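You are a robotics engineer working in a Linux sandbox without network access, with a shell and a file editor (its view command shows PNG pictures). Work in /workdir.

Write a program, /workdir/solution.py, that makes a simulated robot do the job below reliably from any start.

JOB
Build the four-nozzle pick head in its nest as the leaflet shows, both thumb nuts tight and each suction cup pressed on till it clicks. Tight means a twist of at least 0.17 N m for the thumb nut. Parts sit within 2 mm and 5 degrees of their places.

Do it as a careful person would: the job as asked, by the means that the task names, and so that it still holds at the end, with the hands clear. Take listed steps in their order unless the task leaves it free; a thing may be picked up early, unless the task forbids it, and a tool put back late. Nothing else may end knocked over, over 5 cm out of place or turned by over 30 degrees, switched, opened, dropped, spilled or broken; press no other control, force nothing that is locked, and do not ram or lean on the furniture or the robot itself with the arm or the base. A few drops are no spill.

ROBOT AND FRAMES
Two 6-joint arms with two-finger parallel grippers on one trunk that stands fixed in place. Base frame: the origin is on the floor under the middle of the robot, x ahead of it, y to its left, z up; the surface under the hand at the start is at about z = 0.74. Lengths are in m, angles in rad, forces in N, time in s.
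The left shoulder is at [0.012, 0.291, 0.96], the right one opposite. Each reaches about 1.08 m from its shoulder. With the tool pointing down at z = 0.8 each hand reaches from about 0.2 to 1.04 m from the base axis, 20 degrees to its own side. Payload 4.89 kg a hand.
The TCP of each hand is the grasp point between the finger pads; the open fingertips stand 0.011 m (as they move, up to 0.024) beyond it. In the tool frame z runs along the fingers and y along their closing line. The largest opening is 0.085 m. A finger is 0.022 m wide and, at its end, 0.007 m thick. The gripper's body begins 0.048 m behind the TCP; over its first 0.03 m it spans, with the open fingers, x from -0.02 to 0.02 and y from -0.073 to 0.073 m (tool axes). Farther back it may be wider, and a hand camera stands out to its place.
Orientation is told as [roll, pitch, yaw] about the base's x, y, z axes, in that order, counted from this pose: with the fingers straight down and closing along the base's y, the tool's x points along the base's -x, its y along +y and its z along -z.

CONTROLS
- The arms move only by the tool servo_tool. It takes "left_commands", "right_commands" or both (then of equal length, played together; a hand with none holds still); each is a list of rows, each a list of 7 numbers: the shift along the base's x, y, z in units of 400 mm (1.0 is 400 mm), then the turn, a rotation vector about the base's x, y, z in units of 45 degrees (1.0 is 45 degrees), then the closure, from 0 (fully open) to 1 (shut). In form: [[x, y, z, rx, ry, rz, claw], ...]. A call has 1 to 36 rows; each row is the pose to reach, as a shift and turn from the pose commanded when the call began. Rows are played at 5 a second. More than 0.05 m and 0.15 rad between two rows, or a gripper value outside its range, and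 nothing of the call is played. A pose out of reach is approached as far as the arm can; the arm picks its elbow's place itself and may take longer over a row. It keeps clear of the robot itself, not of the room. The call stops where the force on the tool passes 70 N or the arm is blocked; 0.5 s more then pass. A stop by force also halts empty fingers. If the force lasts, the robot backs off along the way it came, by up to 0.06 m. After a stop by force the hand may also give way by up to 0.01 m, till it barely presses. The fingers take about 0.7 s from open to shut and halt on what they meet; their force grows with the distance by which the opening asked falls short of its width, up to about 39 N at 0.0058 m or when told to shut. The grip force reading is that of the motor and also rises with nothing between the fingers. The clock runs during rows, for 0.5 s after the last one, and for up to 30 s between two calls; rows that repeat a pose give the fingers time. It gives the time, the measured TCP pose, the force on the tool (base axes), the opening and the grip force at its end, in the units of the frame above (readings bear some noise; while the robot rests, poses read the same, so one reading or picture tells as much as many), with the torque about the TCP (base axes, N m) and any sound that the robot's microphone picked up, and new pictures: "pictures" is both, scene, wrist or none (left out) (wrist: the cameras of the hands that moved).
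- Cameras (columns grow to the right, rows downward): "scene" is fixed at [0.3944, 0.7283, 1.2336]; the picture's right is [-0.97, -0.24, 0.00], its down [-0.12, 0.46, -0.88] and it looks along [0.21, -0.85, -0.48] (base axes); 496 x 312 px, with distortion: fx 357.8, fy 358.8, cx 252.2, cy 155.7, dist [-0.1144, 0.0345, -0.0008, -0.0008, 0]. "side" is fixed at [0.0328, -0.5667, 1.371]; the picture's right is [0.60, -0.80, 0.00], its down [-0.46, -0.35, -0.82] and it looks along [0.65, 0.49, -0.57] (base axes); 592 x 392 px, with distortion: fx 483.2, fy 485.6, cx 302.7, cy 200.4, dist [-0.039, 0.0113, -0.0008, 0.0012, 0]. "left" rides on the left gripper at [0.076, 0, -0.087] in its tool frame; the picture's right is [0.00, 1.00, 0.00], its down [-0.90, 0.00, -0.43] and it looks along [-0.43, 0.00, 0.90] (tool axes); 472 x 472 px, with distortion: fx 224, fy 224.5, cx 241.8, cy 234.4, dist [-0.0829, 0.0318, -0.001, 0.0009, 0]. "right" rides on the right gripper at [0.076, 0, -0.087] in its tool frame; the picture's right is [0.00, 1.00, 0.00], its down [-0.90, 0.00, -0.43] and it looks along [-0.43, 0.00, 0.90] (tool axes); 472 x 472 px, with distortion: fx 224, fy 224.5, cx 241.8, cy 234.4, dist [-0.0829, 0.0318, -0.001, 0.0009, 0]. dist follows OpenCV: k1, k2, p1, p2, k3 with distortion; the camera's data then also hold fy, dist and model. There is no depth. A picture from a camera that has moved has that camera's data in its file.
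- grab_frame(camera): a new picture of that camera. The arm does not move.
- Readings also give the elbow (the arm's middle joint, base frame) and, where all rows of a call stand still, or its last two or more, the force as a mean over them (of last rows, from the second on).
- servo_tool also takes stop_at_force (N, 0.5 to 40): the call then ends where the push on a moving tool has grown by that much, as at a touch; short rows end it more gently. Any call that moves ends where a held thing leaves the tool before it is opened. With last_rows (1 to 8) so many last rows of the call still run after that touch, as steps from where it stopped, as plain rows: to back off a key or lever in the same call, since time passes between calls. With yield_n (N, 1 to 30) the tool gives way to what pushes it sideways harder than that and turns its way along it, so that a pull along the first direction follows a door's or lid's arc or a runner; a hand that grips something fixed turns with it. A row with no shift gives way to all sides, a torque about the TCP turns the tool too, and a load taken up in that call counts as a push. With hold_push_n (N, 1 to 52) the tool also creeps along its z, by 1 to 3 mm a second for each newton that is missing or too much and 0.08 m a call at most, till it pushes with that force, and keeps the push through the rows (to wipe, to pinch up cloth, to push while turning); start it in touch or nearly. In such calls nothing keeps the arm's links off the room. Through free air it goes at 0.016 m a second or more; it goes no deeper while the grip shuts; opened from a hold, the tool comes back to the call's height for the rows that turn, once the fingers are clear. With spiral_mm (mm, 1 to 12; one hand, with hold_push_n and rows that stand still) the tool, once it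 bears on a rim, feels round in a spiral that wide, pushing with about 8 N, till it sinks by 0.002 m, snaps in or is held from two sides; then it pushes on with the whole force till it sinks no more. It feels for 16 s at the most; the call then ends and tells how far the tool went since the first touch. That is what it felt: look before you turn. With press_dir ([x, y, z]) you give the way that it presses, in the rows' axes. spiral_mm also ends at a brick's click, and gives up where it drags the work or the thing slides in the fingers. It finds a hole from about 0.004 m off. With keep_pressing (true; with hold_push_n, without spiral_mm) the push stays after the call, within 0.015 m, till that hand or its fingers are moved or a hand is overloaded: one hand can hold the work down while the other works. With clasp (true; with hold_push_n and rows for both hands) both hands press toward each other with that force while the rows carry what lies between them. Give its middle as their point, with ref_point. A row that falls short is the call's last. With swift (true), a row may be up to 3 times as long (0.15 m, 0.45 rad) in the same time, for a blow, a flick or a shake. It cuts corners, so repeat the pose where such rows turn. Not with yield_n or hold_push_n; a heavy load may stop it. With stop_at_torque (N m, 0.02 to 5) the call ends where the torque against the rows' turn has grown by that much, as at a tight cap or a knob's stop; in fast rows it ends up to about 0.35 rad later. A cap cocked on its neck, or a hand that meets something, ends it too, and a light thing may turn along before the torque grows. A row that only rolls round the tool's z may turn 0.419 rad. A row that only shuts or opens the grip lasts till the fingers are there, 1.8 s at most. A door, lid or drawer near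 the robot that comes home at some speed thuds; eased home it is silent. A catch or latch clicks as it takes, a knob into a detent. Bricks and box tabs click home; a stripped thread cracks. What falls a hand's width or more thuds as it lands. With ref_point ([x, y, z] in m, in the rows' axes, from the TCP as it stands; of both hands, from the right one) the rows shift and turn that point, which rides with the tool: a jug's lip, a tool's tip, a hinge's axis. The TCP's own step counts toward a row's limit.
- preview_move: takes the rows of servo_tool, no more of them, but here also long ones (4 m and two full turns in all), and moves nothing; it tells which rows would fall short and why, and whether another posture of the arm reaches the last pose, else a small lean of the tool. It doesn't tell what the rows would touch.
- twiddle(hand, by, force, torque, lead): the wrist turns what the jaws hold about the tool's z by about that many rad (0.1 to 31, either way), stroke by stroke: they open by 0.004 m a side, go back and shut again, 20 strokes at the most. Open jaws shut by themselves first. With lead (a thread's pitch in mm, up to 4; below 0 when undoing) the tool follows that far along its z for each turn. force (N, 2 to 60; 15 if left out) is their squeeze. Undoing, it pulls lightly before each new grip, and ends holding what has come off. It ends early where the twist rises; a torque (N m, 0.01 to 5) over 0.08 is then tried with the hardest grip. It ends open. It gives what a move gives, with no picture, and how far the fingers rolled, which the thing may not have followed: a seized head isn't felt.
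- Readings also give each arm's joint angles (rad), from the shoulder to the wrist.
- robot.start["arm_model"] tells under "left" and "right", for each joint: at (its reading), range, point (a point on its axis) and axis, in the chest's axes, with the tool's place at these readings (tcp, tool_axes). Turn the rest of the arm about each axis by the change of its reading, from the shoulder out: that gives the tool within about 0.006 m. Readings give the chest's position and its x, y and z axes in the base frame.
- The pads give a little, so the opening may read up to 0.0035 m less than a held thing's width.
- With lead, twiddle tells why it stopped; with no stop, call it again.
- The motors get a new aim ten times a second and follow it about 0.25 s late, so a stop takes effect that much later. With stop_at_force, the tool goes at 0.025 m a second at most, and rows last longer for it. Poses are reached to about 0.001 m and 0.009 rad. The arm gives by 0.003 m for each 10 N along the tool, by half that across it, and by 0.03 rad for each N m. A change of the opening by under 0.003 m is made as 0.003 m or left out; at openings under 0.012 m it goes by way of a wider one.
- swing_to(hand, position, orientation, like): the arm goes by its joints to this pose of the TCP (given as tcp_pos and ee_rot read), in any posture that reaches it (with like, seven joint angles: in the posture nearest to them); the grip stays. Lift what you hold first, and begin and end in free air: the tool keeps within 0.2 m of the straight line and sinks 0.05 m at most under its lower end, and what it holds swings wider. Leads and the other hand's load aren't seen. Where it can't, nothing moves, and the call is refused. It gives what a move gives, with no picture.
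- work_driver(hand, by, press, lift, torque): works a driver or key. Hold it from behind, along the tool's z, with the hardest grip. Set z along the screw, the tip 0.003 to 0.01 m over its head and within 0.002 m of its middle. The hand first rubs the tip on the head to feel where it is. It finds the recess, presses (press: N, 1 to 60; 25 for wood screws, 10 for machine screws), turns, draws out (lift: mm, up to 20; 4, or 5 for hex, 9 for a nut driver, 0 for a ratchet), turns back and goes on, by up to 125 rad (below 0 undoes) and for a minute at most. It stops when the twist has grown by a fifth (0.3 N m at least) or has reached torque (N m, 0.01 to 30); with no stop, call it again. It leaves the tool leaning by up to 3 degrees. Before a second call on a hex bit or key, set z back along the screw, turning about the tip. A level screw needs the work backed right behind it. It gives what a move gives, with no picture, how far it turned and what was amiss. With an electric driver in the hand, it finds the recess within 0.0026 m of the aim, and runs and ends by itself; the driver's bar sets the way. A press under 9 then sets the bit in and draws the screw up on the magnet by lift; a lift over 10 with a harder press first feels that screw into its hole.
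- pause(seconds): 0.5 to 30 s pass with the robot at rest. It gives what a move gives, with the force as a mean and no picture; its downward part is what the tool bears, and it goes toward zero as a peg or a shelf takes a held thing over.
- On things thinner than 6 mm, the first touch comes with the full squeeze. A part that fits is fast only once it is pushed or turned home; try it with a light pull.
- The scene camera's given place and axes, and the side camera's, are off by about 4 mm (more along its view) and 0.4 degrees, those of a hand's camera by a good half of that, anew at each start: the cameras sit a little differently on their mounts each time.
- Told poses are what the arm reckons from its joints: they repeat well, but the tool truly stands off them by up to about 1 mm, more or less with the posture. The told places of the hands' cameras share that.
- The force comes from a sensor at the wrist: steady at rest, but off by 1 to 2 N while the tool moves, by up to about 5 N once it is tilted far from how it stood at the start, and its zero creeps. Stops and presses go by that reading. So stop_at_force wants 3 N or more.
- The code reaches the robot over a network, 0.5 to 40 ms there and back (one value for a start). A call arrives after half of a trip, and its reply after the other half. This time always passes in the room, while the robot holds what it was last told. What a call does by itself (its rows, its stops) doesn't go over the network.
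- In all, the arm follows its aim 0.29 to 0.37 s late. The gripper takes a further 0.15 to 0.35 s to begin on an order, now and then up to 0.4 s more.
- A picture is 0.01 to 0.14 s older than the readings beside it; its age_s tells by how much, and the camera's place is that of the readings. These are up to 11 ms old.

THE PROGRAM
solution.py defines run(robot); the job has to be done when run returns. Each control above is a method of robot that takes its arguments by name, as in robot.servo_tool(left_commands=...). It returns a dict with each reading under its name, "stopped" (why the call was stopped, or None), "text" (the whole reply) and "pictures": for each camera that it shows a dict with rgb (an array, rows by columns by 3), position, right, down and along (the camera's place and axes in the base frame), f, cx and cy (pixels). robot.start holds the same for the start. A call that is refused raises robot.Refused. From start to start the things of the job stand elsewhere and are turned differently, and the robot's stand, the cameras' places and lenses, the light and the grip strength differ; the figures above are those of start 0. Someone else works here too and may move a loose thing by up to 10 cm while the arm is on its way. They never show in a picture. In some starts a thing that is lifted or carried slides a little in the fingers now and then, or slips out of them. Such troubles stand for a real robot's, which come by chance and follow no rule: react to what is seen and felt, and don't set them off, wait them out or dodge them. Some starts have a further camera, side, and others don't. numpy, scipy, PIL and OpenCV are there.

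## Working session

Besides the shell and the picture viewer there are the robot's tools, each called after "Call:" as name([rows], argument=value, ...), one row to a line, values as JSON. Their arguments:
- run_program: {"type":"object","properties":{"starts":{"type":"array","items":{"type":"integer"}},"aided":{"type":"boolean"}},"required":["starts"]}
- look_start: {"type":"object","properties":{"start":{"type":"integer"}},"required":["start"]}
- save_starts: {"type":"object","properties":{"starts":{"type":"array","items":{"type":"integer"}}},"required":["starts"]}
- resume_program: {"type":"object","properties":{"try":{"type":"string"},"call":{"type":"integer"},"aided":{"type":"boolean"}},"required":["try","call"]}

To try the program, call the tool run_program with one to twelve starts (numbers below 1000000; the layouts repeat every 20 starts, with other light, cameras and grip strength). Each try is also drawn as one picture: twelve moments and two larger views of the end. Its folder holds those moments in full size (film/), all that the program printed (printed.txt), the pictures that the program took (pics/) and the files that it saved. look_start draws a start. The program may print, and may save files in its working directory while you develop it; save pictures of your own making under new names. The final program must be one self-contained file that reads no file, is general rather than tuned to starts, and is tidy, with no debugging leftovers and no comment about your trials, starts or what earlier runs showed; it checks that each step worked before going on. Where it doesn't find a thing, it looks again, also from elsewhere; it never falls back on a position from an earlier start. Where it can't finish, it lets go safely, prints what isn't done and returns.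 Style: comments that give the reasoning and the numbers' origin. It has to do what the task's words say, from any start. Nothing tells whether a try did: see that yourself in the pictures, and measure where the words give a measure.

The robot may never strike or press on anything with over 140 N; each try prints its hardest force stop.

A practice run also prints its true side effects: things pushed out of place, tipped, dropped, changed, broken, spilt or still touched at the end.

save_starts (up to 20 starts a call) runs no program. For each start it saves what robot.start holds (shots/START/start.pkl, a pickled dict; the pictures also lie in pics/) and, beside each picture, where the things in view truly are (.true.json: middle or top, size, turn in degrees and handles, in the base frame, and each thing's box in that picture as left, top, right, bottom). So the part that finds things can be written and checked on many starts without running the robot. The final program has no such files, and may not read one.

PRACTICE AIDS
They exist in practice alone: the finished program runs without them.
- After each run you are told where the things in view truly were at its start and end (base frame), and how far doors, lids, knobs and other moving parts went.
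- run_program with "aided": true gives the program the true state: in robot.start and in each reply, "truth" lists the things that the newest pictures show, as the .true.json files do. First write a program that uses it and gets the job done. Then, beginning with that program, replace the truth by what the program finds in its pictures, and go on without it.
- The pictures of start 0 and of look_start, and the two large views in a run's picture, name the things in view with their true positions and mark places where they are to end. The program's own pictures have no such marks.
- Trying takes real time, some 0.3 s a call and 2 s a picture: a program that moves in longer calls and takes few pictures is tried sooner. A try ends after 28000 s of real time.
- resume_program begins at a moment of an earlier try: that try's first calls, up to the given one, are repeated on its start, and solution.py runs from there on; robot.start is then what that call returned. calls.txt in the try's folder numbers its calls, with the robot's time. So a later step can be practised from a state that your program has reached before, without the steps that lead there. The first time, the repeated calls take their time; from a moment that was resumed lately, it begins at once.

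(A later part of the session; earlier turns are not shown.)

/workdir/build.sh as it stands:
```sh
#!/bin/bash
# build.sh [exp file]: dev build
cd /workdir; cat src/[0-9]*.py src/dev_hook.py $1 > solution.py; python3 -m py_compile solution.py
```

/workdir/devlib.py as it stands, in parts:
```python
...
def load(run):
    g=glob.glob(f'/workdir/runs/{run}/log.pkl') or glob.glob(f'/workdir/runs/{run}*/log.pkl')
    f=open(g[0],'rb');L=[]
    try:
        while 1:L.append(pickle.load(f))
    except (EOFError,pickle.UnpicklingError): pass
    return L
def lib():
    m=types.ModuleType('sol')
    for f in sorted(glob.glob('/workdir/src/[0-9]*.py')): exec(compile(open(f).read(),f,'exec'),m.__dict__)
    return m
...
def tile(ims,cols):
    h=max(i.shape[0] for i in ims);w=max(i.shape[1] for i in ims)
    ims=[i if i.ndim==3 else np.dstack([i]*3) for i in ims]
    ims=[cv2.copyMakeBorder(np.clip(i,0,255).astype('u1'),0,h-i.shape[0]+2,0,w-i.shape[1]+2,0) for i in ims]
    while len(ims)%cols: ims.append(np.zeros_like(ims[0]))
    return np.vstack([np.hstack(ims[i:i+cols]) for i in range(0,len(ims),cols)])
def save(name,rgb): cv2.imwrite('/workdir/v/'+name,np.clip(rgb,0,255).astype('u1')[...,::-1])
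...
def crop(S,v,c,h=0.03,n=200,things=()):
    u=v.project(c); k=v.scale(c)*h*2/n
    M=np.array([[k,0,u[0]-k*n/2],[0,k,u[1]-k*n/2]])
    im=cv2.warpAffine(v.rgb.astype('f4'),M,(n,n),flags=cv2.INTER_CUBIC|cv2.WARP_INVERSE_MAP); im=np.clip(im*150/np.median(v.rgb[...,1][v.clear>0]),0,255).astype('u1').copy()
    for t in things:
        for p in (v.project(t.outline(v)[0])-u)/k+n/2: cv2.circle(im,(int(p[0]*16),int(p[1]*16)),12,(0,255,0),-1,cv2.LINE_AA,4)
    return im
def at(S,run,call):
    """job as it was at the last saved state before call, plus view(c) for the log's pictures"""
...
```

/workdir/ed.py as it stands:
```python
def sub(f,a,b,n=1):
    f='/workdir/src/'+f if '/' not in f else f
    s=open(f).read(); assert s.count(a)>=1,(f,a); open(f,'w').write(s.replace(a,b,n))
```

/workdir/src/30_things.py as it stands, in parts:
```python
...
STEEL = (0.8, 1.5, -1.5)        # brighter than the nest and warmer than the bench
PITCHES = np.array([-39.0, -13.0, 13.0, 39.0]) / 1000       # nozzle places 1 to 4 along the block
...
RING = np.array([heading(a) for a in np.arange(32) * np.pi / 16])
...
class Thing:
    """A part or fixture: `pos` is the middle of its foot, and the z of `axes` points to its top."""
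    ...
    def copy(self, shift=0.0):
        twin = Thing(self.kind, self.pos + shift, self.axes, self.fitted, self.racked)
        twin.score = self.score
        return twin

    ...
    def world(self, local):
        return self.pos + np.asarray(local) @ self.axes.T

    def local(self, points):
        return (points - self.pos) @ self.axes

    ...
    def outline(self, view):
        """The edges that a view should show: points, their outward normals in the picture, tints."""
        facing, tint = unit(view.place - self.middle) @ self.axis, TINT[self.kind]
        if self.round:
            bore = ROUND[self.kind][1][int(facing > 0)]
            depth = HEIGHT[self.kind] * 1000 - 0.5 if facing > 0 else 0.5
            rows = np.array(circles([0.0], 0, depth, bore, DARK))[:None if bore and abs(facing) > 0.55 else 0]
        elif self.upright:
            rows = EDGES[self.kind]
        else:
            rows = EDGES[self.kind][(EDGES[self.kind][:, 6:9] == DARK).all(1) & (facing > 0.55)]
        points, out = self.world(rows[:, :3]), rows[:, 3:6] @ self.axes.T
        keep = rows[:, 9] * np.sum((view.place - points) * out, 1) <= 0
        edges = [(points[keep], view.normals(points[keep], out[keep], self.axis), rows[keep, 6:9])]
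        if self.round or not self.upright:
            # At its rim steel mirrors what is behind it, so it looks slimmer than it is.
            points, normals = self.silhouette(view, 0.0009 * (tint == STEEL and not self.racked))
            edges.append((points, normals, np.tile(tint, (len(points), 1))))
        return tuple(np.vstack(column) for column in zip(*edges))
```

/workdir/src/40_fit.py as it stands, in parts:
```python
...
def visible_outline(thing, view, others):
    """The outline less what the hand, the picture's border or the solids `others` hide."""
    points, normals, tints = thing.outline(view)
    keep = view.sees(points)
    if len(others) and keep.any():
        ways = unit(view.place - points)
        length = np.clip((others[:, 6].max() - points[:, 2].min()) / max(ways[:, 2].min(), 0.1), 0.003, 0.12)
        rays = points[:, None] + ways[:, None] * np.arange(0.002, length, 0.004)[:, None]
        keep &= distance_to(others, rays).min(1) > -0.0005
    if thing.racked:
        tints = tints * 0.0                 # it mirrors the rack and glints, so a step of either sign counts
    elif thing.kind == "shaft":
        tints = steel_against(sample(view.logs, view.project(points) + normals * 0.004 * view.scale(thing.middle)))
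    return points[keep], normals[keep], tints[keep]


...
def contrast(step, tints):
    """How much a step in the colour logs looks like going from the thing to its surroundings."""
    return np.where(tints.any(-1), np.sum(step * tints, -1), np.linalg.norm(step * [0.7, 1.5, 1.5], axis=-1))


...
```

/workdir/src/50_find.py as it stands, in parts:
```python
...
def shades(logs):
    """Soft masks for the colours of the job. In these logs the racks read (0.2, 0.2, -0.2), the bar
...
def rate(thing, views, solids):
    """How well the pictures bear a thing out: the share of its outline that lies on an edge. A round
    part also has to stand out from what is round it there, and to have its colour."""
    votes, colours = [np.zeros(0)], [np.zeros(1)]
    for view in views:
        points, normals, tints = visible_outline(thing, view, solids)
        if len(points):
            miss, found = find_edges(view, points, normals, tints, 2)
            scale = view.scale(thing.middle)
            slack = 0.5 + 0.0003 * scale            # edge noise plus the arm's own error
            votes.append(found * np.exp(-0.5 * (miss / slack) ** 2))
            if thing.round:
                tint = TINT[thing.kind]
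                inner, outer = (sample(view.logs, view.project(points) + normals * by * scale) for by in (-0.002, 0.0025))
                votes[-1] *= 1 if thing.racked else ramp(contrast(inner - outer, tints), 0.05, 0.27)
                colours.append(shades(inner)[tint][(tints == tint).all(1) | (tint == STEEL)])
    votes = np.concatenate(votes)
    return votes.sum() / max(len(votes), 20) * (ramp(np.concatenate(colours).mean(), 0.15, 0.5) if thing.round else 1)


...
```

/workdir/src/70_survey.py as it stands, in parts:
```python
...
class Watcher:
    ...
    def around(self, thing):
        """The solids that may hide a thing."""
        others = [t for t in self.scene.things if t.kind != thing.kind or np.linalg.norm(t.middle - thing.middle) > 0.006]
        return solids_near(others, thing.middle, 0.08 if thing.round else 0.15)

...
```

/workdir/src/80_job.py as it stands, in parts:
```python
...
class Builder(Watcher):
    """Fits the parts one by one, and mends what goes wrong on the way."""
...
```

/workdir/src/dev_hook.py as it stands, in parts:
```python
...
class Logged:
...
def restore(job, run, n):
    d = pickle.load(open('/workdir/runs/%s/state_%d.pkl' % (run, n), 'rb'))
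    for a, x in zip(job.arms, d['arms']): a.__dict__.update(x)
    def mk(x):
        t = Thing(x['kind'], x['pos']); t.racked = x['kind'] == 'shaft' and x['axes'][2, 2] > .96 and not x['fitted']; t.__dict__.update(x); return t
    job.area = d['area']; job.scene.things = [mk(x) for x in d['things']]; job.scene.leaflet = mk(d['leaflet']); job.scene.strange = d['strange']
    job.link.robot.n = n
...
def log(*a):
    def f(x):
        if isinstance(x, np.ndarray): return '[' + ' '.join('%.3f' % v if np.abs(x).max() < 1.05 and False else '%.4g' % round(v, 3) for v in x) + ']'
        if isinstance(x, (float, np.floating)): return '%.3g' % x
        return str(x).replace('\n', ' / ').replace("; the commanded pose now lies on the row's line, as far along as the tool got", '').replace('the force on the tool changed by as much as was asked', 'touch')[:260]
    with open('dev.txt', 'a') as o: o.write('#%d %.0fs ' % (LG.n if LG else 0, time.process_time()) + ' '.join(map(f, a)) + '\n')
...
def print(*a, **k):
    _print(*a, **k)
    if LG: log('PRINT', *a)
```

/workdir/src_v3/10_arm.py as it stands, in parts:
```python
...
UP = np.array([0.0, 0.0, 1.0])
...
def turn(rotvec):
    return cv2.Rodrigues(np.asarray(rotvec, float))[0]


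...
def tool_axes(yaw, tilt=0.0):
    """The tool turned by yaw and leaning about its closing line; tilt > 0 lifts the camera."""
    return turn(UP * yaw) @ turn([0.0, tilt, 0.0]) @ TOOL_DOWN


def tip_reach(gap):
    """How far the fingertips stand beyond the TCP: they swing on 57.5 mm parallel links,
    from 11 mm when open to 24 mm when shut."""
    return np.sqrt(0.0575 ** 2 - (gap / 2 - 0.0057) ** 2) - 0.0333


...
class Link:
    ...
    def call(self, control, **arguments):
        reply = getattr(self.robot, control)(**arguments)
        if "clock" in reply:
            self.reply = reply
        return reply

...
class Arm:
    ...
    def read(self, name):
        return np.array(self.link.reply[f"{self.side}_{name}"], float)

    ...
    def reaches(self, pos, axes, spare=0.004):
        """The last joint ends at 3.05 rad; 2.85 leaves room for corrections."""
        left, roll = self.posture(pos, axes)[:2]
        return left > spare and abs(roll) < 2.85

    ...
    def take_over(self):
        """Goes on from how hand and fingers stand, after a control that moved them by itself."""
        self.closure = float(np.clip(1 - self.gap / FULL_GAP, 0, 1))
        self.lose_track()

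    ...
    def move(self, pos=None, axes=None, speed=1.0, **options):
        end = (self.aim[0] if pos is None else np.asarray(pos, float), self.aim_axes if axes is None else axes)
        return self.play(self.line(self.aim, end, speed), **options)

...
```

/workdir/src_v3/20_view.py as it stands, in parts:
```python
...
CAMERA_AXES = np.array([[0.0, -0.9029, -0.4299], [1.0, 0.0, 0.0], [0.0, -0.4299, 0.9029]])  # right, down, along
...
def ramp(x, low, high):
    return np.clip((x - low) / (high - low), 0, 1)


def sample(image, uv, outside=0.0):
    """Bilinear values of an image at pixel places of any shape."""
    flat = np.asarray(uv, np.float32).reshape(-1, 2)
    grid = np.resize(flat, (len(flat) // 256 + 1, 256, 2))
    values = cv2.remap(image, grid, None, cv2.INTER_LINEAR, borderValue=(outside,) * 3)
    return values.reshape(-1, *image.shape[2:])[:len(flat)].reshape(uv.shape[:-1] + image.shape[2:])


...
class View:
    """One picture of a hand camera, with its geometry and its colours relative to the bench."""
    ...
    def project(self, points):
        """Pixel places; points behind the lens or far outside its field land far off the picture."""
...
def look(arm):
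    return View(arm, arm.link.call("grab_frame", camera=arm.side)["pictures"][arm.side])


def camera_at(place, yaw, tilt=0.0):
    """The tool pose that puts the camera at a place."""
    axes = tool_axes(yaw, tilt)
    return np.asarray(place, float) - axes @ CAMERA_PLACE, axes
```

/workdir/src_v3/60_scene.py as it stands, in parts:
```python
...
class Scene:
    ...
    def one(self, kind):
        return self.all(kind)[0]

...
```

```bash
cd /workdir && sed -n '/STEP 5/,$p' runs/016_start1110/dev.txt | cut -c1-150 | head -28; cat > exp9.py <<'E'
def run(robot):
    job = Builder(Logged(robot)); start = int(re.findall(r'start(\d+)', os.getcwd())[0])
    restore(job, '016_start%d' % start, {1116: 155, 1110: 131}[start])
    L, R = job.arms
    for a in job.arms: a.take_over()
    L.closure = 1.0
    v = look(L); log('own', L.pos, L.gap)
    p = L.pos - UP * 0.015
    for yaw, tilt in ((0.7, -0.5), (1.5, -0.5)):
        ax = tool_axes(yaw, tilt); along = ax @ CAMERA_AXES[:, 2]
        pose = camera_at(p - along * 0.26, yaw, tilt)
        log('pose', pose[0], R.reaches(*pose))
    yaw = 0.9; tilt = -0.75; ax = tool_axes(yaw, tilt); along = ax @ CAMERA_AXES[:, 2]
    job.link.call('grab_frame', camera='scene')
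    print('done')
E
./build.sh exp9.py; ls runs/016_start1110/state* runs/016_start1116/state*
```

```text
#131 18s ==== STEP 5 shaft 131
#134 18s hover shaft left [0 0 0] 0.474
#136 18s grip shaft [0.288 -0.166 -0.027] 8
#138 18s tap [0.127 -0.658 24.2] [-1.1 0.2 0.4] stopped in row 1 (left hand): touch
#139 18s tap [0.627 0.242 24.1] [-0.5 -0.6 0.7] stopped in row 4 (left hand): touch
#140 18s tap [0.827 0.142 24] [0.3 0 1] stopped in row 4 (left hand): touch
#141 18s tap [-0.673 -0.358 24] [-0.3 0.4 -0.6] stopped in row 4 (left hand): touch
#142 18s tap [0.427 1.442 24.2] [-0.1 -0.4 -0.3] stopped in row 4 (left hand): touch
#143 18s tap [-0.773 -1.658 23.7] [-0.2 0.5 0.8] stopped in row 4 (left hand): touch
#144 18s tap [-0.773 1.542 23.7] [-0.5 1 0.1] stopped in row 4 (left hand): touch
#145 18s tap [0.827 -1.058 23.6] [-0.4 -0.1 0.1] stopped in row 4 (left hand): touch
#146 18s tap [-0.273 -0.258 23.3] [-0.3 -0.3 0.3] stopped in row 4 (left hand): touch
#147 18s tap [0.427 0.842 10.6] [0 0.2 -0.8] stopped in row 4 (left hand): touch
#148 18s tap [1.327 0.142 10.1] [-1.3 0.2 0.1] stopped in row 4 (left hand): touch
#149 18s tap [0.227 2.142 9.8] [-0.9 -0.7 -0.1] stopped in row 4 (left hand): touch
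#150 18s tap [-2.273 1.342 8.9] [-0.8 0 -0.2] stopped in row 4 (left hand): touch
#151 18s tap [-1.173 -0.858 8.5] [-0.1 0 -0.7] stopped in row 4 (left hand): touch
#152 18s tap [-0.473 -1.958 7.9] [-0.2 0.3 -0.4] stopped in row 4 (left hand): touch
#155 19s follow [-0.007 -0.121 0]
#155 19s seated shaft [0.1 0.08 0.08 0.04 0.01 0 0 0 0 0]
#155 19s PRINT the shaft is not plain to see in its place; trying again
#159 19s seated shaft [0.04 0.08 0.11 0.11 0.09 0.1 0.09 0.09 0.08 0.07]
#197 53s hover shaft left [0 0 0] 0.583
#199 53s grip shaft [0.607 -0.253 0.473] 8
#202 53s SABOTAGE shaft 11 14 [0.606 -0.021 0.894]
#203 53s PRINT sabotage; trying again
#208 53s seated shaft [0.07 0.09 0.11 0.1 0.1 0.15 0.08 0.07 0.1 0.12]
#246 79s hover shaft left [0 0 0] 0.54
runs/016_start1110/state_111.pkl
runs/016_start1110/state_121.pkl
runs/016_start1110/state_131.pkl
runs/016_start1110/state_49.pkl
runs/016_start1110/state_69.pkl
runs/016_start1110/state_81.pkl
runs/016_start1116/state_105.pkl
runs/016_start1116/state_145.pkl
runs/016_start1116/state_155.pkl
runs/016_start1116/state_49.pkl
runs/016_start1116/state_59.pkl
runs/016_start1116/state_69.pkl
runs/016_start1116/state_95.pkl
```

```bash
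cd /workdir && cat > exp9.py <<'E'
def run(robot):
    job = Builder(Logged(robot)); start = int(re.findall(r'start(\d+)', os.getcwd())[0])
    restore(job, '016_start%d' % start, {1116: 155, 1110: 131}[start])
    L, R = job.arms
    for a in job.arms: a.take_over()
    L.closure = 1.0
    v = look(L); log('own', L.pos, L.gap)
    p = L.pos - UP * 0.03
    yaw = 0.35; tilt = -0.7; ax = tool_axes(yaw, tilt); along = ax @ CAMERA_AXES[:, 2]
    pose = camera_at(p - along * 0.22, yaw, tilt)
    log('pose', pose[0], R.reaches(*pose))
    R.move(pose[0] + [-0.08, -0.05, 0.03], pose[1]); R.move(*pose); look(R)
    print('done')
E
./build.sh exp9.py
```

```text
(no output)
```

Call:
resume_program(try="016_start1116", call=161)

```text
start 1116: the program ran to its end; ended at 261 s after 4 calls; force stops 0; side effects: ph shaft2 is still touched; picture: runs/017_start1116/film.png
truly, at the start (base frame, m): manifold block middle [0.849, -0.074, 0.777], turned -86.0 degrees; guide bush middle [0.811, 0.249, 0.753], turned 137.0 degrees; nozzle shaft middle [0.781, 0.185, 0.777], turned -90.0 degrees; guide bush middle [0.746, -0.002, 0.763], turned -169.0 degrees; nozzle shaft middle [0.781, 0.143, 0.777], turned -90.0 degrees; guide bush middle [0.689, 0.174, 0.753], turned 12.0 degrees; nozzle shaft middle [0.781, 0.101, 0.777], turned -90.0 degrees; guide bush middle [0.823, 0.209, 0.753], turned 77.0 degrees; nozzle shaft middle [0.781, 0.059, 0.777], turned -90.0 degrees; spacer sleeve middle [0.854, -0.405, 0.757], turned -133.0 degrees; spacer sleeve middle [0.84, -0.496, 0.757], turned -5.0 degrees; keeper bar middle [0.599, -0.094, 0.744], turned 169.0 degrees; suction cup middle [0.625, -0.181, 0.751], turned -77.0 degrees; suction cup middle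 [0.581, -0.339, 0.751], turned 10.0 degrees; suction cup middle [0.916, -0.428, 0.751], turned -147.0 degrees; suction cup middle [0.829, -0.455, 0.751], turned 30.0 degrees
truly, at the end (base frame, m): manifold block middle [0.755, -0.11, 0.787], turned -90.0 degrees; guide bush middle [0.754, -0.123, 0.773], turned 137.0 degrees; nozzle shaft middle [0.781, 0.185, 0.777], turned -90.0 degrees; guide bush middle [0.755, -0.071, 0.773], turned -169.0 degrees; nozzle shaft middle [0.781, 0.143, 0.777], turned -90.0 degrees; guide bush middle [0.754, -0.149, 0.773], turned 11.0 degrees; nozzle shaft middle [0.754, -0.095, 0.824], turned -92.0 degrees; guide bush middle [0.754, -0.097, 0.773], turned 104.0 degrees; nozzle shaft middle [0.755, -0.072, 0.797], turned -90.0 degrees; spacer sleeve middle [0.854, -0.405, 0.757], turned -133.0 degrees; spacer sleeve middle [0.84, -0.496, 0.757], turned -5.0 degrees; keeper bar middle [0.599, -0.094, 0.744], turned 169.0 degrees; suction cup middle [0.625, -0.181, 0.751], turned -77.0 degrees; suction cup middle [0.581, -0.339, 0.751], turned 10.0 degrees; suction cup middle [0.916, -0.428, 0.751], turned -147.0 degrees; suction cup middle [0.829, -0.455, 0.751], turned 30.0 degrees
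done
```

Call:
resume_program(try="016_start1110", call=137)

```text
start 1110: the program ran to its end; ended at 212 s after 4 calls; force stops 0; side effects: ph shaft3 is still touched; picture: runs/018_start1110/film.png
truly, at the start (base frame, m): manifold block middle [0.667, -0.004, 0.777], turned 102.0 degrees; guide bush middle [0.458, 0.17, 0.753], turned 82.0 degrees; nozzle shaft middle [0.64, 0.263, 0.777], turned -94.0 degrees; guide bush middle [0.478, 0.116, 0.753], turned 102.0 degrees; nozzle shaft middle [0.637, 0.221, 0.777], turned -94.0 degrees; guide bush middle [0.522, 0.301, 0.753], turned 46.0 degrees; nozzle shaft middle [0.634, 0.179, 0.777], turned -94.0 degrees; guide bush middle [0.523, -0.185, 0.753], turned 30.0 degrees; nozzle shaft middle [0.631, 0.137, 0.777], turned -94.0 degrees; spacer sleeve middle [0.54, -0.105, 0.757], turned -13.0 degrees; spacer sleeve middle [0.508, 0.01, 0.757], turned -116.0 degrees; keeper bar middle [0.463, -0.155, 0.744], turned -84.0 degrees; suction cup middle [0.635, -0.237, 0.76], turned 91.0 degrees; suction cup middle [0.488, -0.025, 0.751], turned -18.0 degrees; suction cup middle [0.604, -0.024, 0.761], turned 176.0 degrees; suction cup middle [0.624, -0.436, 0.751], turned -23.0 degrees
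truly, at the end (base frame, m): manifold block middle [0.605, -0.06, 0.787], turned 90.0 degrees; guide bush middle [0.605, -0.073, 0.773], turned 82.0 degrees; nozzle shaft middle [0.64, 0.263, 0.777], turned -94.0 degrees; guide bush middle [0.605, -0.048, 0.773], turned 102.0 degrees; nozzle shaft middle [0.637, 0.221, 0.777], turned -94.0 degrees; guide bush middle [0.605, -0.1, 0.773], turned 46.0 degrees; nozzle shaft middle [0.634, 0.179, 0.777], turned -94.0 degrees; guide bush middle [0.605, -0.022, 0.773], turned 30.0 degrees; nozzle shaft middle [0.606, -0.02, 0.829], turned -99.0 degrees; spacer sleeve middle [0.54, -0.105, 0.757], turned -13.0 degrees; spacer sleeve middle [0.508, 0.01, 0.757], turned -116.0 degrees; keeper bar middle [0.463, -0.155, 0.744], turned -84.0 degrees; suction cup middle [0.635, -0.237, 0.76], turned 91.0 degrees; suction cup middle [0.488, -0.025, 0.751], turned -18.0 degrees; suction cup middle [0.43, 0.036, 0.751], turned 176.0 degrees; suction cup middle [0.624, -0.436, 0.751], turned -23.0 degrees
done
```

```bash
cd /workdir && python3 - <<'E'
from devlib import *
ims=[]
for r in ('017_start1116','018_start1110'):
    L=load(r)
    for n,k,o in L:
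        if n=='grab_frame':
            im=o['pictures'][k['camera']]['rgb']
            c=im[160:400,122:362] if k['camera']=='left' else im[114:354,122:362]
            ims.append(cv2.resize(c,None,fx=2.5,fy=2.5,interpolation=cv2.INTER_CUBIC))
save('a.png',tile(ims,2))
E
```

```text
(no output)
```

View /workdir/v/a.png

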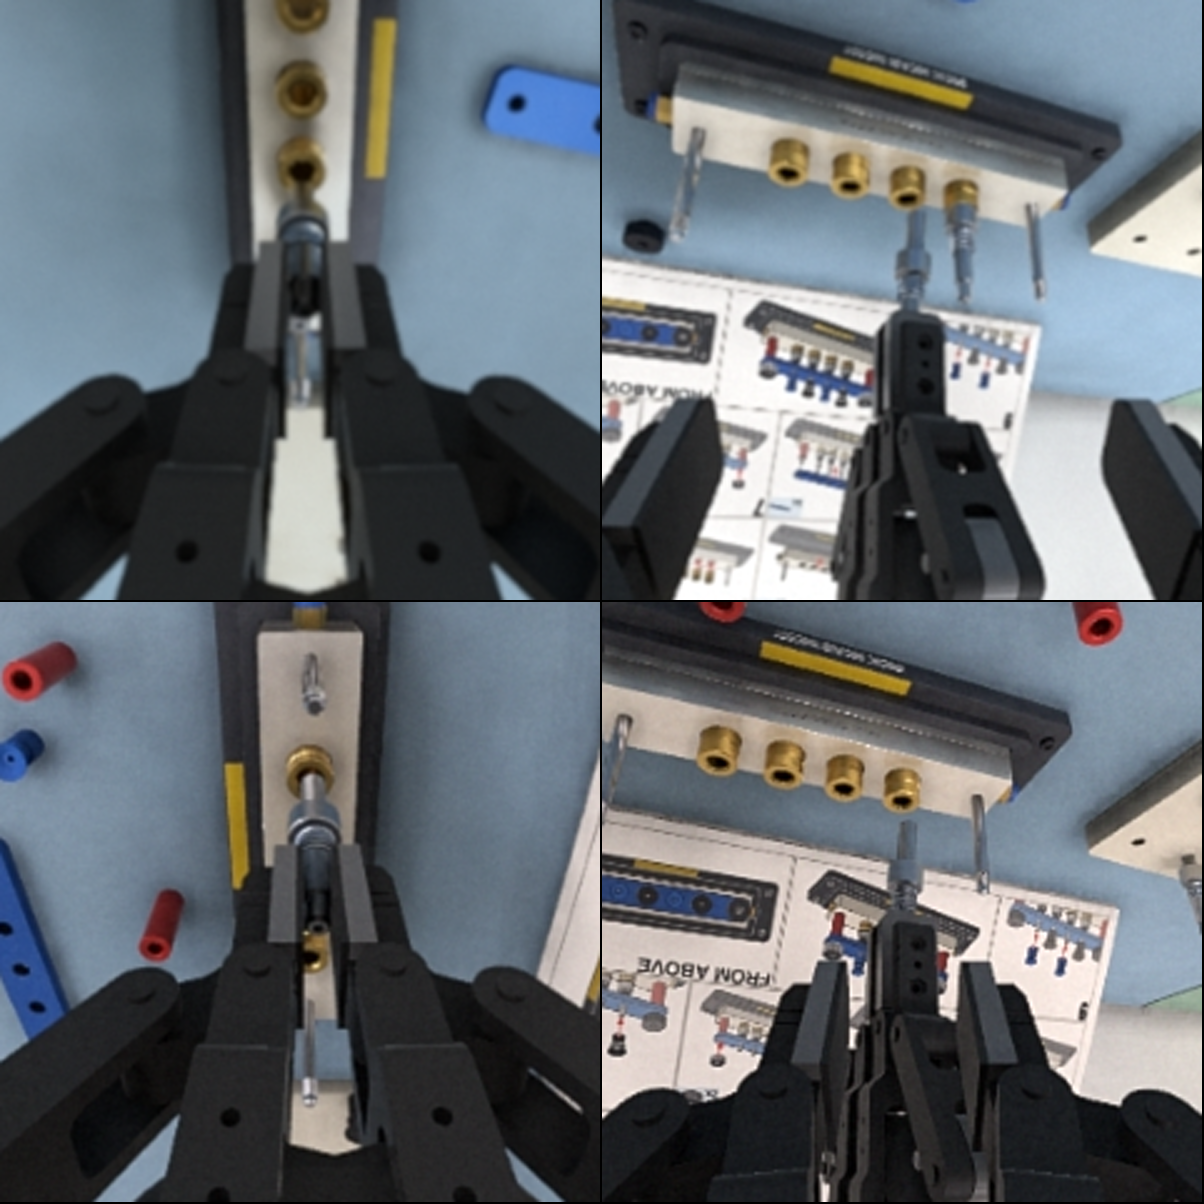

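```bash
cd /workdir && python3 - <<'E'
from ed import sub
sub('40_fit.py','''    if thing.racked:
        tints = tints * 0.0                 # it mirrors the rack and glints, so a step of either sign counts
''','''    if thing.kind == "shaft" and not thing.lying:
        tints = tints * 0.0                 # it mirrors what it stands on and glints, so a step of either sign counts
''')
sub('30_things.py','0.0009 * (tint == STEEL and not self.racked)','0.0009 * (tint == STEEL and self.lying)')
sub('50_find.py','votes[-1] *= 1 if thing.racked else ramp(contrast(inner - outer, tints), 0.05, 0.27)','votes[-1] *= np.where(tints.any(1), ramp(contrast(inner - outer, tints), 0.05, 0.27), 1)')
E
cat > t33.py <<'E'
# seated-shaft check: positives and negatives from logs
from devlib import *
import re,sys
S=lib(); ims=[]
for run in sys.argv[1:]:
    txt=open(f'runs/{run}/dev.txt').read()
    rows=[(int(c),k) for c,k in re.findall(r'#(\d+) \d+s follow.*\n#\d+ \d+s seated (shaft|bush)',txt)]
    for c,k in rows[:9]:
        job,views,L=at(S,run,c-1); v=views(c,c)[0]; sc=job.scene; b=sc.one('block'); nest=sc.one('nest')
        x=S.PITCHES[np.argmin([np.linalg.norm((b.pos+nest.axes@[x,0,0]-v.tool_pos)[:2]) for x in S.PITCHES])]
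        g=S.Thing('shaft',b.pos+nest.axes@[x,0,.014],nest.axes,fitted=True)
        if k=='bush': sc.things.append(S.Thing('bush',b.pos+nest.axes@[x,0,.010],nest.axes,fitted=True))
        so=job.around(g); r=[S.rate(g.copy(S.UP*h),[v],so) for h in (0,.002,.004,.008,.012,.016,.02)]
        ring=g.world(S.UP*.022+.006*S.RING); ring=ring[(S.RING@g.local(v.place)*[1])>g.local(v.place)[2]*.0 ]
        br=S.shades(S.sample(v.logs,v.project(ring)))[S.BRASS].mean()
        print(run,c,k,np.round(r,2),'brass %.2f'%br)
        if k=='shaft': ims.append(crop(S,v,g.world(S.UP*.035),.04,200,[]))
save('a.png',tile(ims[:30],6))
E
python3 t33.py 016_start103 016_start104 016_start105 016_start106 016_start108 016_start114 016_start1110 016_start1116 014_start22 014_start33 014_start35
```

```text
016_start103 69 bush [0.28 0.27 0.2  0.14 0.14 0.14 0.25] brass 1.00
016_start103 79 bush [0.24 0.29 0.3  0.29 0.31 0.25 0.37] brass 1.00
016_start103 89 bush [0.03 0.06 0.05 0.08 0.05 0.2  0.26] brass 1.00
016_start103 115 bush [0.04 0.05 0.05 0.04 0.05 0.06 0.03] brass 1.00
016_start103 125 shaft [0.68 0.59 0.47 0.3  0.34 0.26 0.28] brass 0.24
016_start103 135 shaft [0.59 0.6  0.59 0.37 0.49 0.55 0.53] brass 0.23
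016_start103 145 shaft [0.64 0.61 0.64 0.53 0.46 0.44 0.49] brass 0.17
016_start104 79 bush [0.35 0.33 0.36 0.29 0.38 0.25 0.34] brass 1.00
016_start104 89 bush [0.37 0.38 0.33 0.24 0.29 0.17 0.32] brass 1.00
016_start104 99 bush [0.36 0.29 0.23 0.18 0.28 0.12 0.24] brass 1.00
016_start104 124 bush [0.3  0.3  0.23 0.17 0.17 0.19 0.24] brass 1.00
016_start104 134 shaft [0.59 0.67 0.63 0.53 0.54 0.53 0.44] brass 0.04
016_start105 82 bush [0.32 0.23 0.16 0.14 0.12 0.15 0.27] brass 1.00
016_start105 92 bush [0.27 0.27 0.29 0.31 0.33 0.24 0.36] brass 1.00
016_start105 102 bush [0.08 0.11 0.12 0.12 0.16 0.27 0.31] brass 1.00
016_start105 114 bush [0.26 0.24 0.16 0.11 0.09 0.1  0.26] brass 1.00
016_start105 124 shaft [0.52 0.6  0.59 0.51 0.5  0.43 0.44] brass 0.04
016_start106 86 bush [0.41 0.34 0.31 0.27 0.32 0.22 0.34] brass 1.00
016_start106 96 bush [0.46 0.34 0.38 0.27 0.27 0.19 0.31] brass 1.00
016_start106 107 bush [0.31 0.32 0.23 0.25 0.21 0.13 0.23] brass 1.00
016_start106 136 bush [0.04 0.07 0.06 0.08 0.08 0.08 0.06] brass 1.00
016_start106 146 shaft [0.72 0.56 0.47 0.36 0.35 0.23 0.23] brass 0.15
016_start106 156 shaft [0.63 0.54 0.53 0.41 0.44 0.46 0.45] brass 0.21
016_start106 166 shaft [0.53 0.52 0.48 0.39 0.41 0.52 0.38] brass 0.32
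016_start108 84 bush [0.45 0.46 0.35 0.32 0.3  0.23 0.36] brass 1.00
016_start108 95 bush [0.37 0.42 0.34 0.36 0.3  0.22 0.3 ] brass 1.00
016_start108 105 bush [0.36 0.32 0.24 0.26 0.18 0.19 0.26] brass 1.00
016_start108 139 bush [0.3  0.3  0.23 0.17 0.13 0.19 0.27] brass 1.00
016_start108 149 shaft [0.68 0.65 0.63 0.55 0.56 0.52 0.46] brass 0.01
016_start114 97 bush [0.44 0.39 0.33 0.25 0.36 0.23 0.3 ] brass 1.00
016_start114 107 bush [0.38 0.35 0.33 0.26 0.25 0.2  0.3 ] brass 1.00
016_start114 117 bush [0.36 0.31 0.22 0.22 0.26 0.16 0.23] brass 1.00
016_start114 135 bush [0.03 0.05 0.06 0.08 0.05 0.07 0.03] brass 1.00
016_start114 145 shaft [0.75 0.65 0.56 0.38 0.35 0.24 0.29] brass 0.14
016_start114 265 shaft [0.76 0.72 0.57 0.37 0.34 0.23 0.21] brass 0.26
016_start1110 81 bush [0.25 0.18 0.18 0.12 0.12 0.13 0.21] brass 1.00
016_start1110 111 bush [0.42 0.43 0.39 0.31 0.27 0.29 0.31] brass 1.00
016_start1110 121 bush [0.38 0.28 0.28 0.21 0.21 0.23 0.31] brass 1.00
016_start1110 131 bush [0.29 0.31 0.24 0.19 0.15 0.17 0.27] brass 1.00
016_start1110 155 shaft [0.7  0.64 0.59 0.58 0.66 0.63 0.54] brass 0.38
016_start1116 69 bush [0.32 0.28 0.16 0.1  0.12 0.13 0.19] brass 1.00
016_start1116 95 bush [0.23 0.25 0.24 0.28 0.25 0.28 0.34] brass 1.00
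016_start1116 105 bush [0.04 0.08 0.08 0.08 0.1  0.23 0.3 ] brass 1.00
016_start1116 145 bush [0.04 0.08 0.07 0.07 0.1  0.11 0.1 ] brass 1.00
016_start1116 155 shaft [0.62 0.54 0.43 0.37 0.32 0.24 0.22] brass 0.10
014_start22 69 bush [0.32 0.29 0.19 0.16 0.18 0.24 0.3 ] brass 1.00
014_start22 109 bush [0.45 0.43 0.36 0.36 0.19 0.23 0.25] brass 1.00
014_start22 119 bush [0.3  0.23 0.23 0.16 0.21 0.15 0.23] brass 1.00
014_start22 159 bush [0.07 0.1  0.11 0.14 0.15 0.16 0.14] brass 1.00
014_start22 169 shaft [0.66 0.57 0.53 0.4  0.35 0.33 0.25] brass 0.16
014_start22 179 shaft [0.66 0.7  0.58 0.43 0.53 0.51 0.48] brass 0.24
014_start22 189 shaft [0.76 0.65 0.59 0.5  0.58 0.54 0.52] brass 0.14
014_start22 199 shaft [0.68 0.67 0.57 0.51 0.54 0.5  0.56] brass 0.04
014_start33 79 bush [0.27 0.23 0.17 0.13 0.13 0.17 0.25] brass 1.00
014_start33 89 bush [0.18 0.21 0.26 0.22 0.28 0.25 0.29] brass 1.00
014_start33 99 bush [0.05 0.1  0.11 0.1  0.15 0.23 0.3 ] brass 1.00
014_start33 109 bush [0.06 0.08 0.09 0.11 0.15 0.15 0.12] brass 1.00
014_start33 119 shaft [0.76 0.63 0.5  0.33 0.37 0.25 0.26] brass 0.23
014_start33 129 shaft [0.63 0.61 0.56 0.41 0.45 0.46 0.51] brass 0.34
014_start33 139 shaft [0.73 0.68 0.57 0.48 0.52 0.43 0.49] brass 0.20
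014_start33 149 shaft [0.64 0.65 0.54 0.47 0.48 0.41 0.45] brass 0.11
014_start35 70 bush [0.34 0.29 0.18 0.18 0.1  0.16 0.21] brass 1.00
014_start35 96 bush [0.4  0.35 0.32 0.31 0.28 0.17 0.29] brass 1.00
014_start35 137 bush [0.36 0.3  0.21 0.21 0.23 0.25 0.34] brass 0.60
014_start35 169 bush [0.36 0.27 0.21 0.15 0.11 0.19 0.32] brass 1.00
014_start35 179 shaft [0.71 0.63 0.58 0.43 0.48 0.46 0.46] brass 0.02
014_start35 189 shaft [0.68 0.69 0.63 0.46 0.55 0.51 0.48] brass 0.08
014_start35 199 shaft [0.67 0.71 0.63 0.35 0.39 0.32 0.37] brass 0.01
014_start35 210 shaft [0.73 0.6  0.54 0.33 0.39 0.3  0.33] brass 0.01
```

View /workdir/v/a.png

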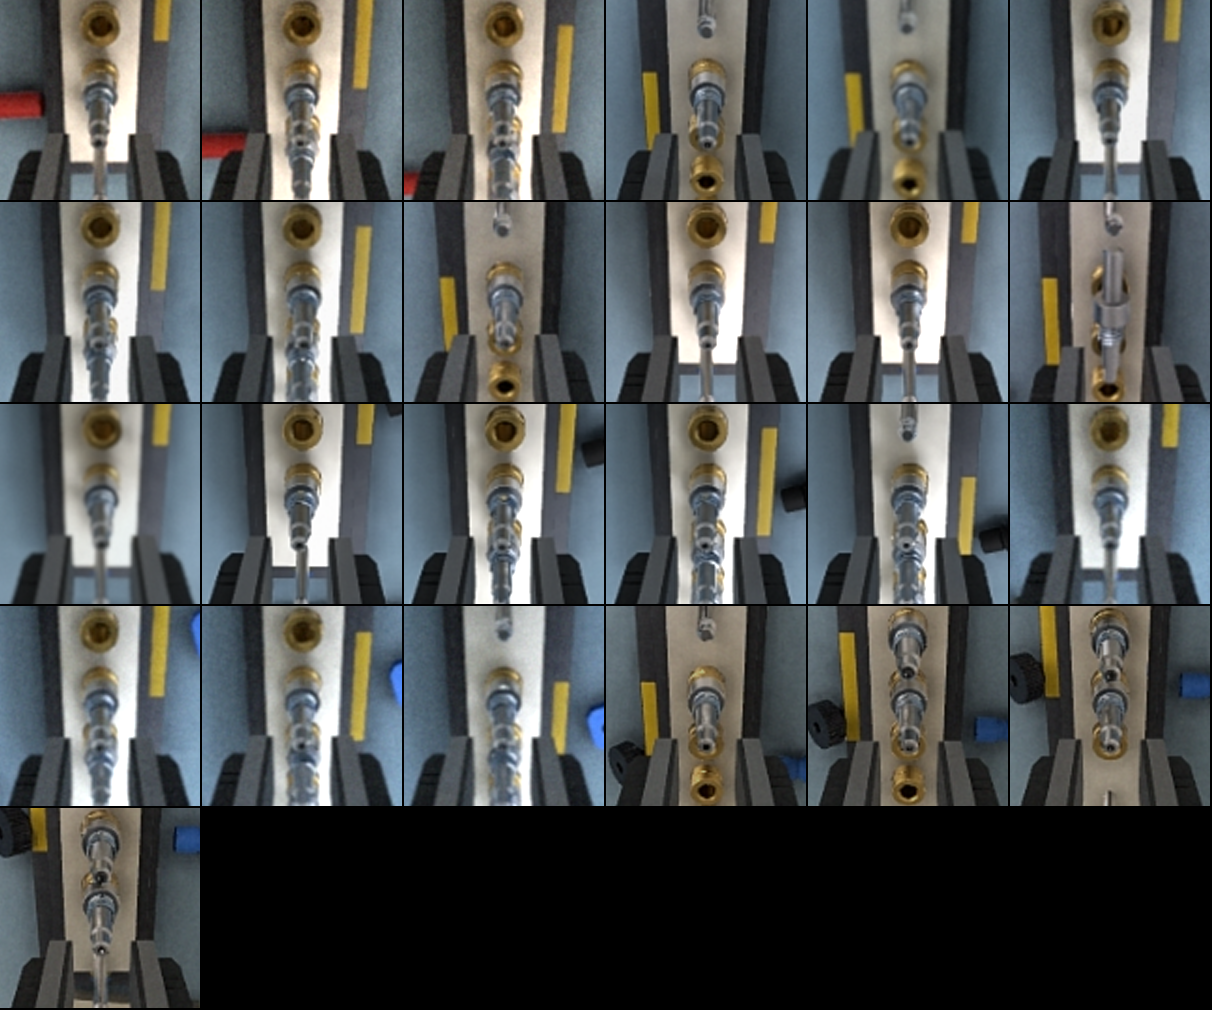

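```bash
cd /workdir && cat > t34.py <<'E'
from devlib import *
import re,sys
S=lib(); ims=[]
for run,c in [('016_start103',150),('016_start104',138),('016_start105',128),('016_start106',171),('016_start108',153),('016_start114',150),('016_start114',270),('016_start1110',159),('016_start1110',208)]:
    job,views,L=at(S,run,c-1); vs=views(c-3,c); sc=job.scene; b=sc.one('block'); nest=sc.one('nest')
    sc.things=[t for t in sc.things if not(t.fitted and t.kind=='shaft')]
    out=[]
    for x in S.PITCHES:
        g=S.Thing('shaft',b.pos+nest.axes@[x,0,.014],nest.axes,fitted=True); so=job.around(g)
        out.append(' '.join('%.2f'%S.rate(g.copy(S.UP*h),vs,so) for h in (0,.004,.008,.016)))
    print(run,c,' | '.join(out))
    ims+=[crop(S,v,b.world(S.UP*.05),.075,300,[]) for v in vs]
save('a.png',tile(ims,4))
E
python3 t34.py
```

```text
016_start103 150 0.72 0.56 0.54 0.43 | 0.55 0.57 0.59 0.50 | 0.65 0.55 0.44 0.38 | 0.45 0.35 0.30 0.23
016_start104 138 0.70 0.54 0.45 0.37 | 0.46 0.38 0.40 0.43 | 0.29 0.20 0.13 0.16 | 0.25 0.15 0.12 0.11
016_start105 128 0.64 0.60 0.46 0.39 | 0.49 0.34 0.32 0.48 | 0.23 0.15 0.19 0.21 | 0.22 0.14 0.14 0.15
016_start106 171 0.64 0.55 0.40 0.28 | 0.62 0.55 0.52 0.40 | 0.65 0.48 0.40 0.33 | 0.34 0.21 0.28 0.22
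016_start108 153 0.62 0.57 0.41 0.32 | 0.39 0.37 0.46 0.40 | 0.30 0.22 0.22 0.14 | 0.18 0.14 0.14 0.13
016_start114 150 0.71 0.52 0.38 0.34 | 0.46 0.36 0.31 0.47 | 0.28 0.17 0.19 0.19 | 0.31 0.25 0.21 0.19
016_start114 270 0.64 0.50 0.40 0.36 | 0.51 0.39 0.41 0.46 | 0.27 0.20 0.16 0.18 | 0.30 0.24 0.23 0.26
016_start1110 159 0.33 0.26 0.22 0.34 | 0.35 0.29 0.27 0.34 | 0.28 0.15 0.22 0.20 | 0.26 0.18 0.17 0.15
016_start1110 208 0.38 0.30 0.23 0.27 | 0.33 0.29 0.23 0.33 | 0.27 0.17 0.13 0.17 | 0.24 0.14 0.18 0.13
```

View /workdir/v/a.png

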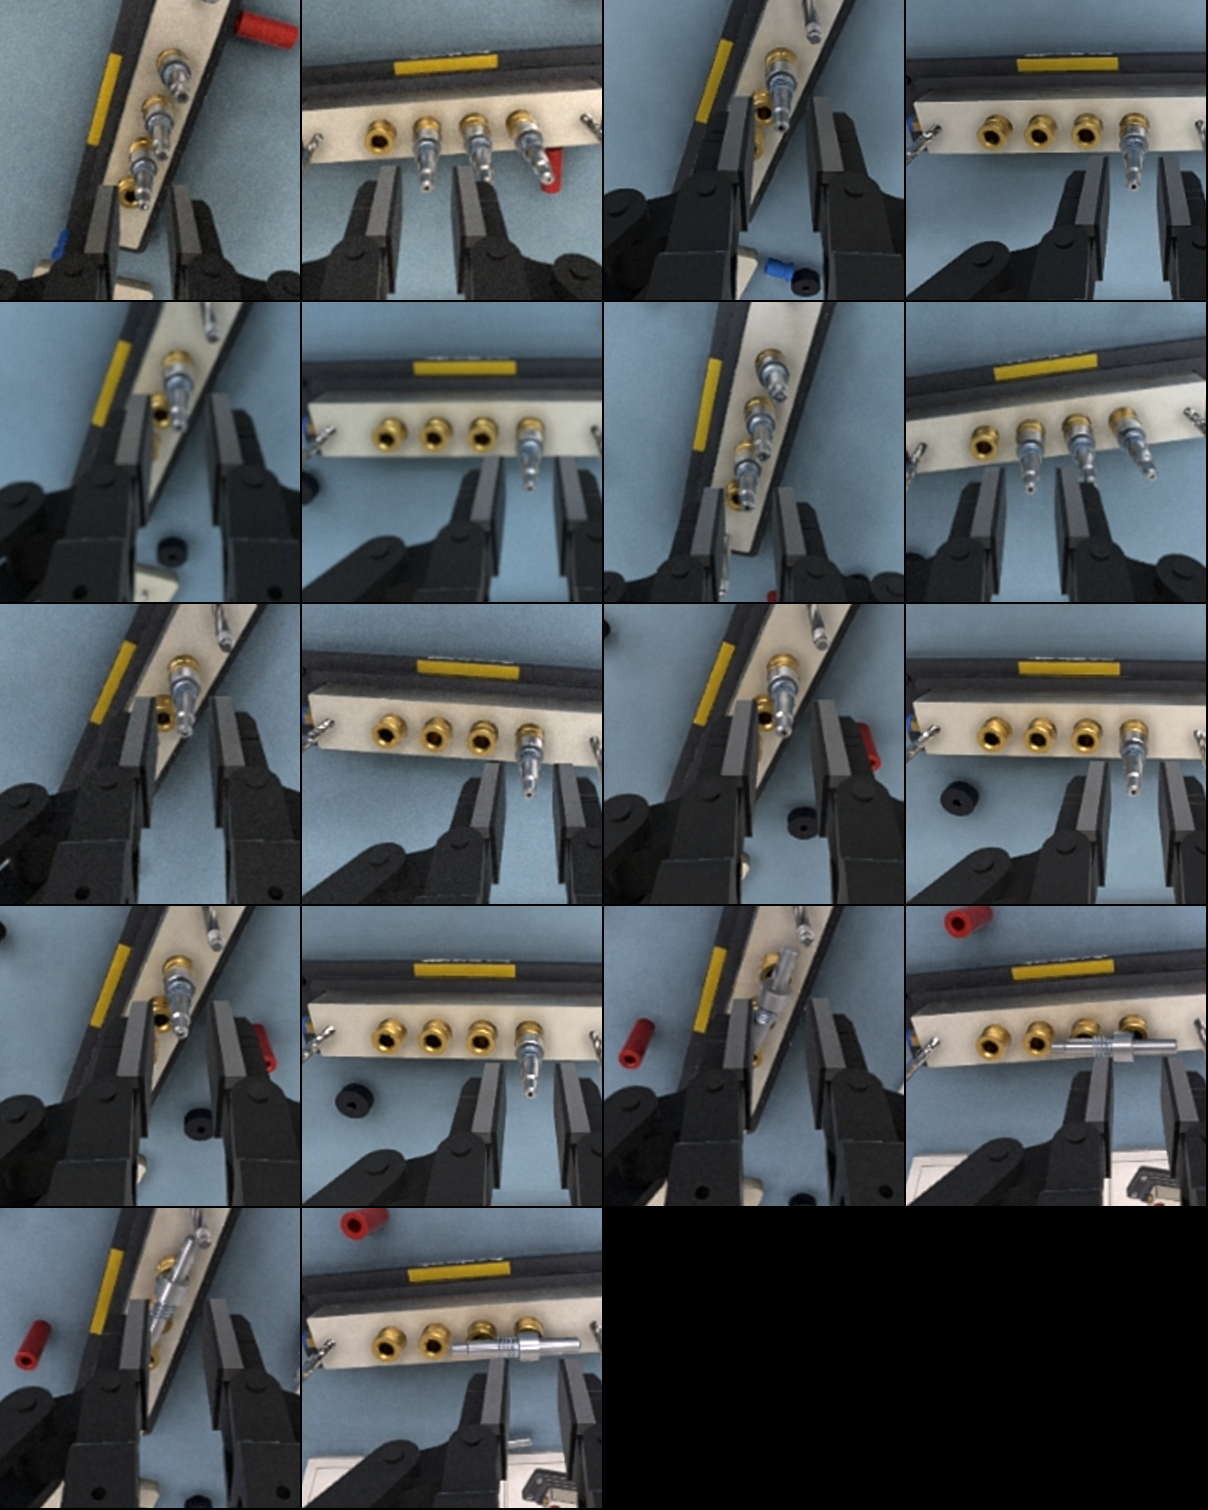

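```bash
cd /workdir && cat > t35.py <<'E'
from devlib import *
import time
S=lib(); ims=[]
for run,src,c in (('017_start1116','016_start1116',155),('018_start1110','016_start1110',131)):
    job,views,L0=at(S,src,c); L=load(run); job.link.reply=L[0][2]; arm=job.arms[0]
    v=S.View(arm,L[1][2]['pictures']['left'])
    tip=S.tip_reach(.008); load0=S.Thing('shaft',S.UP*(tip+.045),np.diag([1,-1,-1.])); pivot=S.UP*(tip-.008)
    def mk(lean,s,y=0):
        r=S.turn([0,lean,0]); p=pivot+r@(load0.pos+S.UP*s-pivot)+[0,y,0]
        return S.Thing('shaft',v.tool_pos+v.tool_axes@p,v.tool_axes@r@load0.axes)
    t=time.time(); leans=np.radians(np.arange(-10,10.1,1)); ss=np.arange(-2,10.1,1)/1000
    M=np.array([[S.rate(mk(l,s),[v],np.zeros((0,7))) for l in leans] for s in ss])
    print(run,time.time()-t,v.tool_axes[:,0]); print((M*100).round().astype(int))
    i,j=np.unravel_index(M.argmax(),M.shape); b=mk(leans[j],ss[i]); print(np.degrees(leans[j]),ss[i],b.middle,b.pos)
    ims+=[crop(S,v,b.middle,.035,400,[b]),crop(S,v,b.middle,.035,400,[mk(0,0)])]
save('a.png',tile(ims,2))
E
python3 t35.py
```

```text
017_start1116 0.5852541923522949 [ 0.0021 -1.     -0.0001]
[[46 29 44 43 54 52 52 41 37 44 51 51 49 51 44 37 39 44 36 28 21]
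 [40 26 38 46 48 48 45 40 39 51 53 47 49 46 36 36 41 38 33 20 21]
 [38 34 43 44 54 52 44 36 49 55 52 55 48 37 31 37 39 37 27 23 33]
 [34 36 48 53 48 51 42 42 56 59 51 46 40 29 33 40 43 32 28 30 32]
 [42 42 55 59 56 52 41 55 62 58 49 42 31 30 36 46 38 30 27 31 31]
 [49 50 50 61 54 47 51 66 62 54 44 39 31 35 44 45 37 34 32 38 37]
 [36 51 57 56 58 52 57 69 56 44 41 33 29 44 50 42 36 37 42 39 31]
 [31 40 50 52 52 56 64 66 50 42 37 30 39 51 48 38 33 41 42 33 32]
 [30 48 45 46 48 54 68 52 39 37 30 30 43 51 43 36 33 42 37 34 31]
 [52 56 49 58 56 63 68 48 38 40 30 35 50 46 34 34 34 36 33 29 27]
 [56 55 58 68 64 74 65 48 43 39 36 47 55 45 35 40 39 34 34 30 29]
 [48 53 63 65 64 70 55 41 40 34 39 53 53 40 38 44 39 35 32 29 32]
 [39 48 59 60 63 60 43 37 33 29 39 52 43 31 39 39 34 33 27 30 28]]
-5.0 0.008 [ 0.754  -0.0949  0.8228] [ 0.754  -0.092   0.7899]
018_start1110 0.5915045738220215 [0.0024 1.     0.0023]
[[36 39 41 38 53 56 41 34 45 39 39 33 33 44 56 70 71 63 65 69 60]
 [39 46 39 48 57 50 36 41 39 33 31 35 43 55 72 77 70 60 71 60 57]
 [49 45 43 47 53 42 32 43 33 32 33 39 49 66 78 72 58 70 58 57 60]
 [52 39 41 48 43 39 38 36 36 31 36 47 62 75 78 60 63 57 55 61 48]
 [46 39 45 50 40 41 38 35 34 34 45 59 71 79 64 50 60 56 59 49 43]
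 [40 37 41 39 34 37 38 29 38 43 50 67 79 71 58 57 63 58 55 47 48]
 [41 32 36 46 41 32 30 36 45 46 57 70 72 62 49 65 57 60 55 52 52]
 [44 41 49 35 28 31 33 38 42 57 66 71 69 52 59 57 59 55 42 55 54]
 [38 44 47 43 33 39 38 44 50 58 66 69 58 52 63 59 61 49 55 55 51]
 [38 46 44 36 42 44 44 49 57 60 69 66 51 67 59 58 58 50 50 54 47]
 [37 50 43 35 45 38 43 50 50 61 66 54 50 61 58 62 54 53 52 48 49]
 [50 54 42 43 47 48 50 54 58 63 63 56 62 58 55 55 52 51 44 43 51]
 [53 49 42 44 46 49 51 56 55 63 56 48 62 59 60 56 56 53 47 50 54]]
2.0 0.003 [ 0.6052 -0.0208  0.8278] [ 0.6053 -0.0196  0.7948]
```

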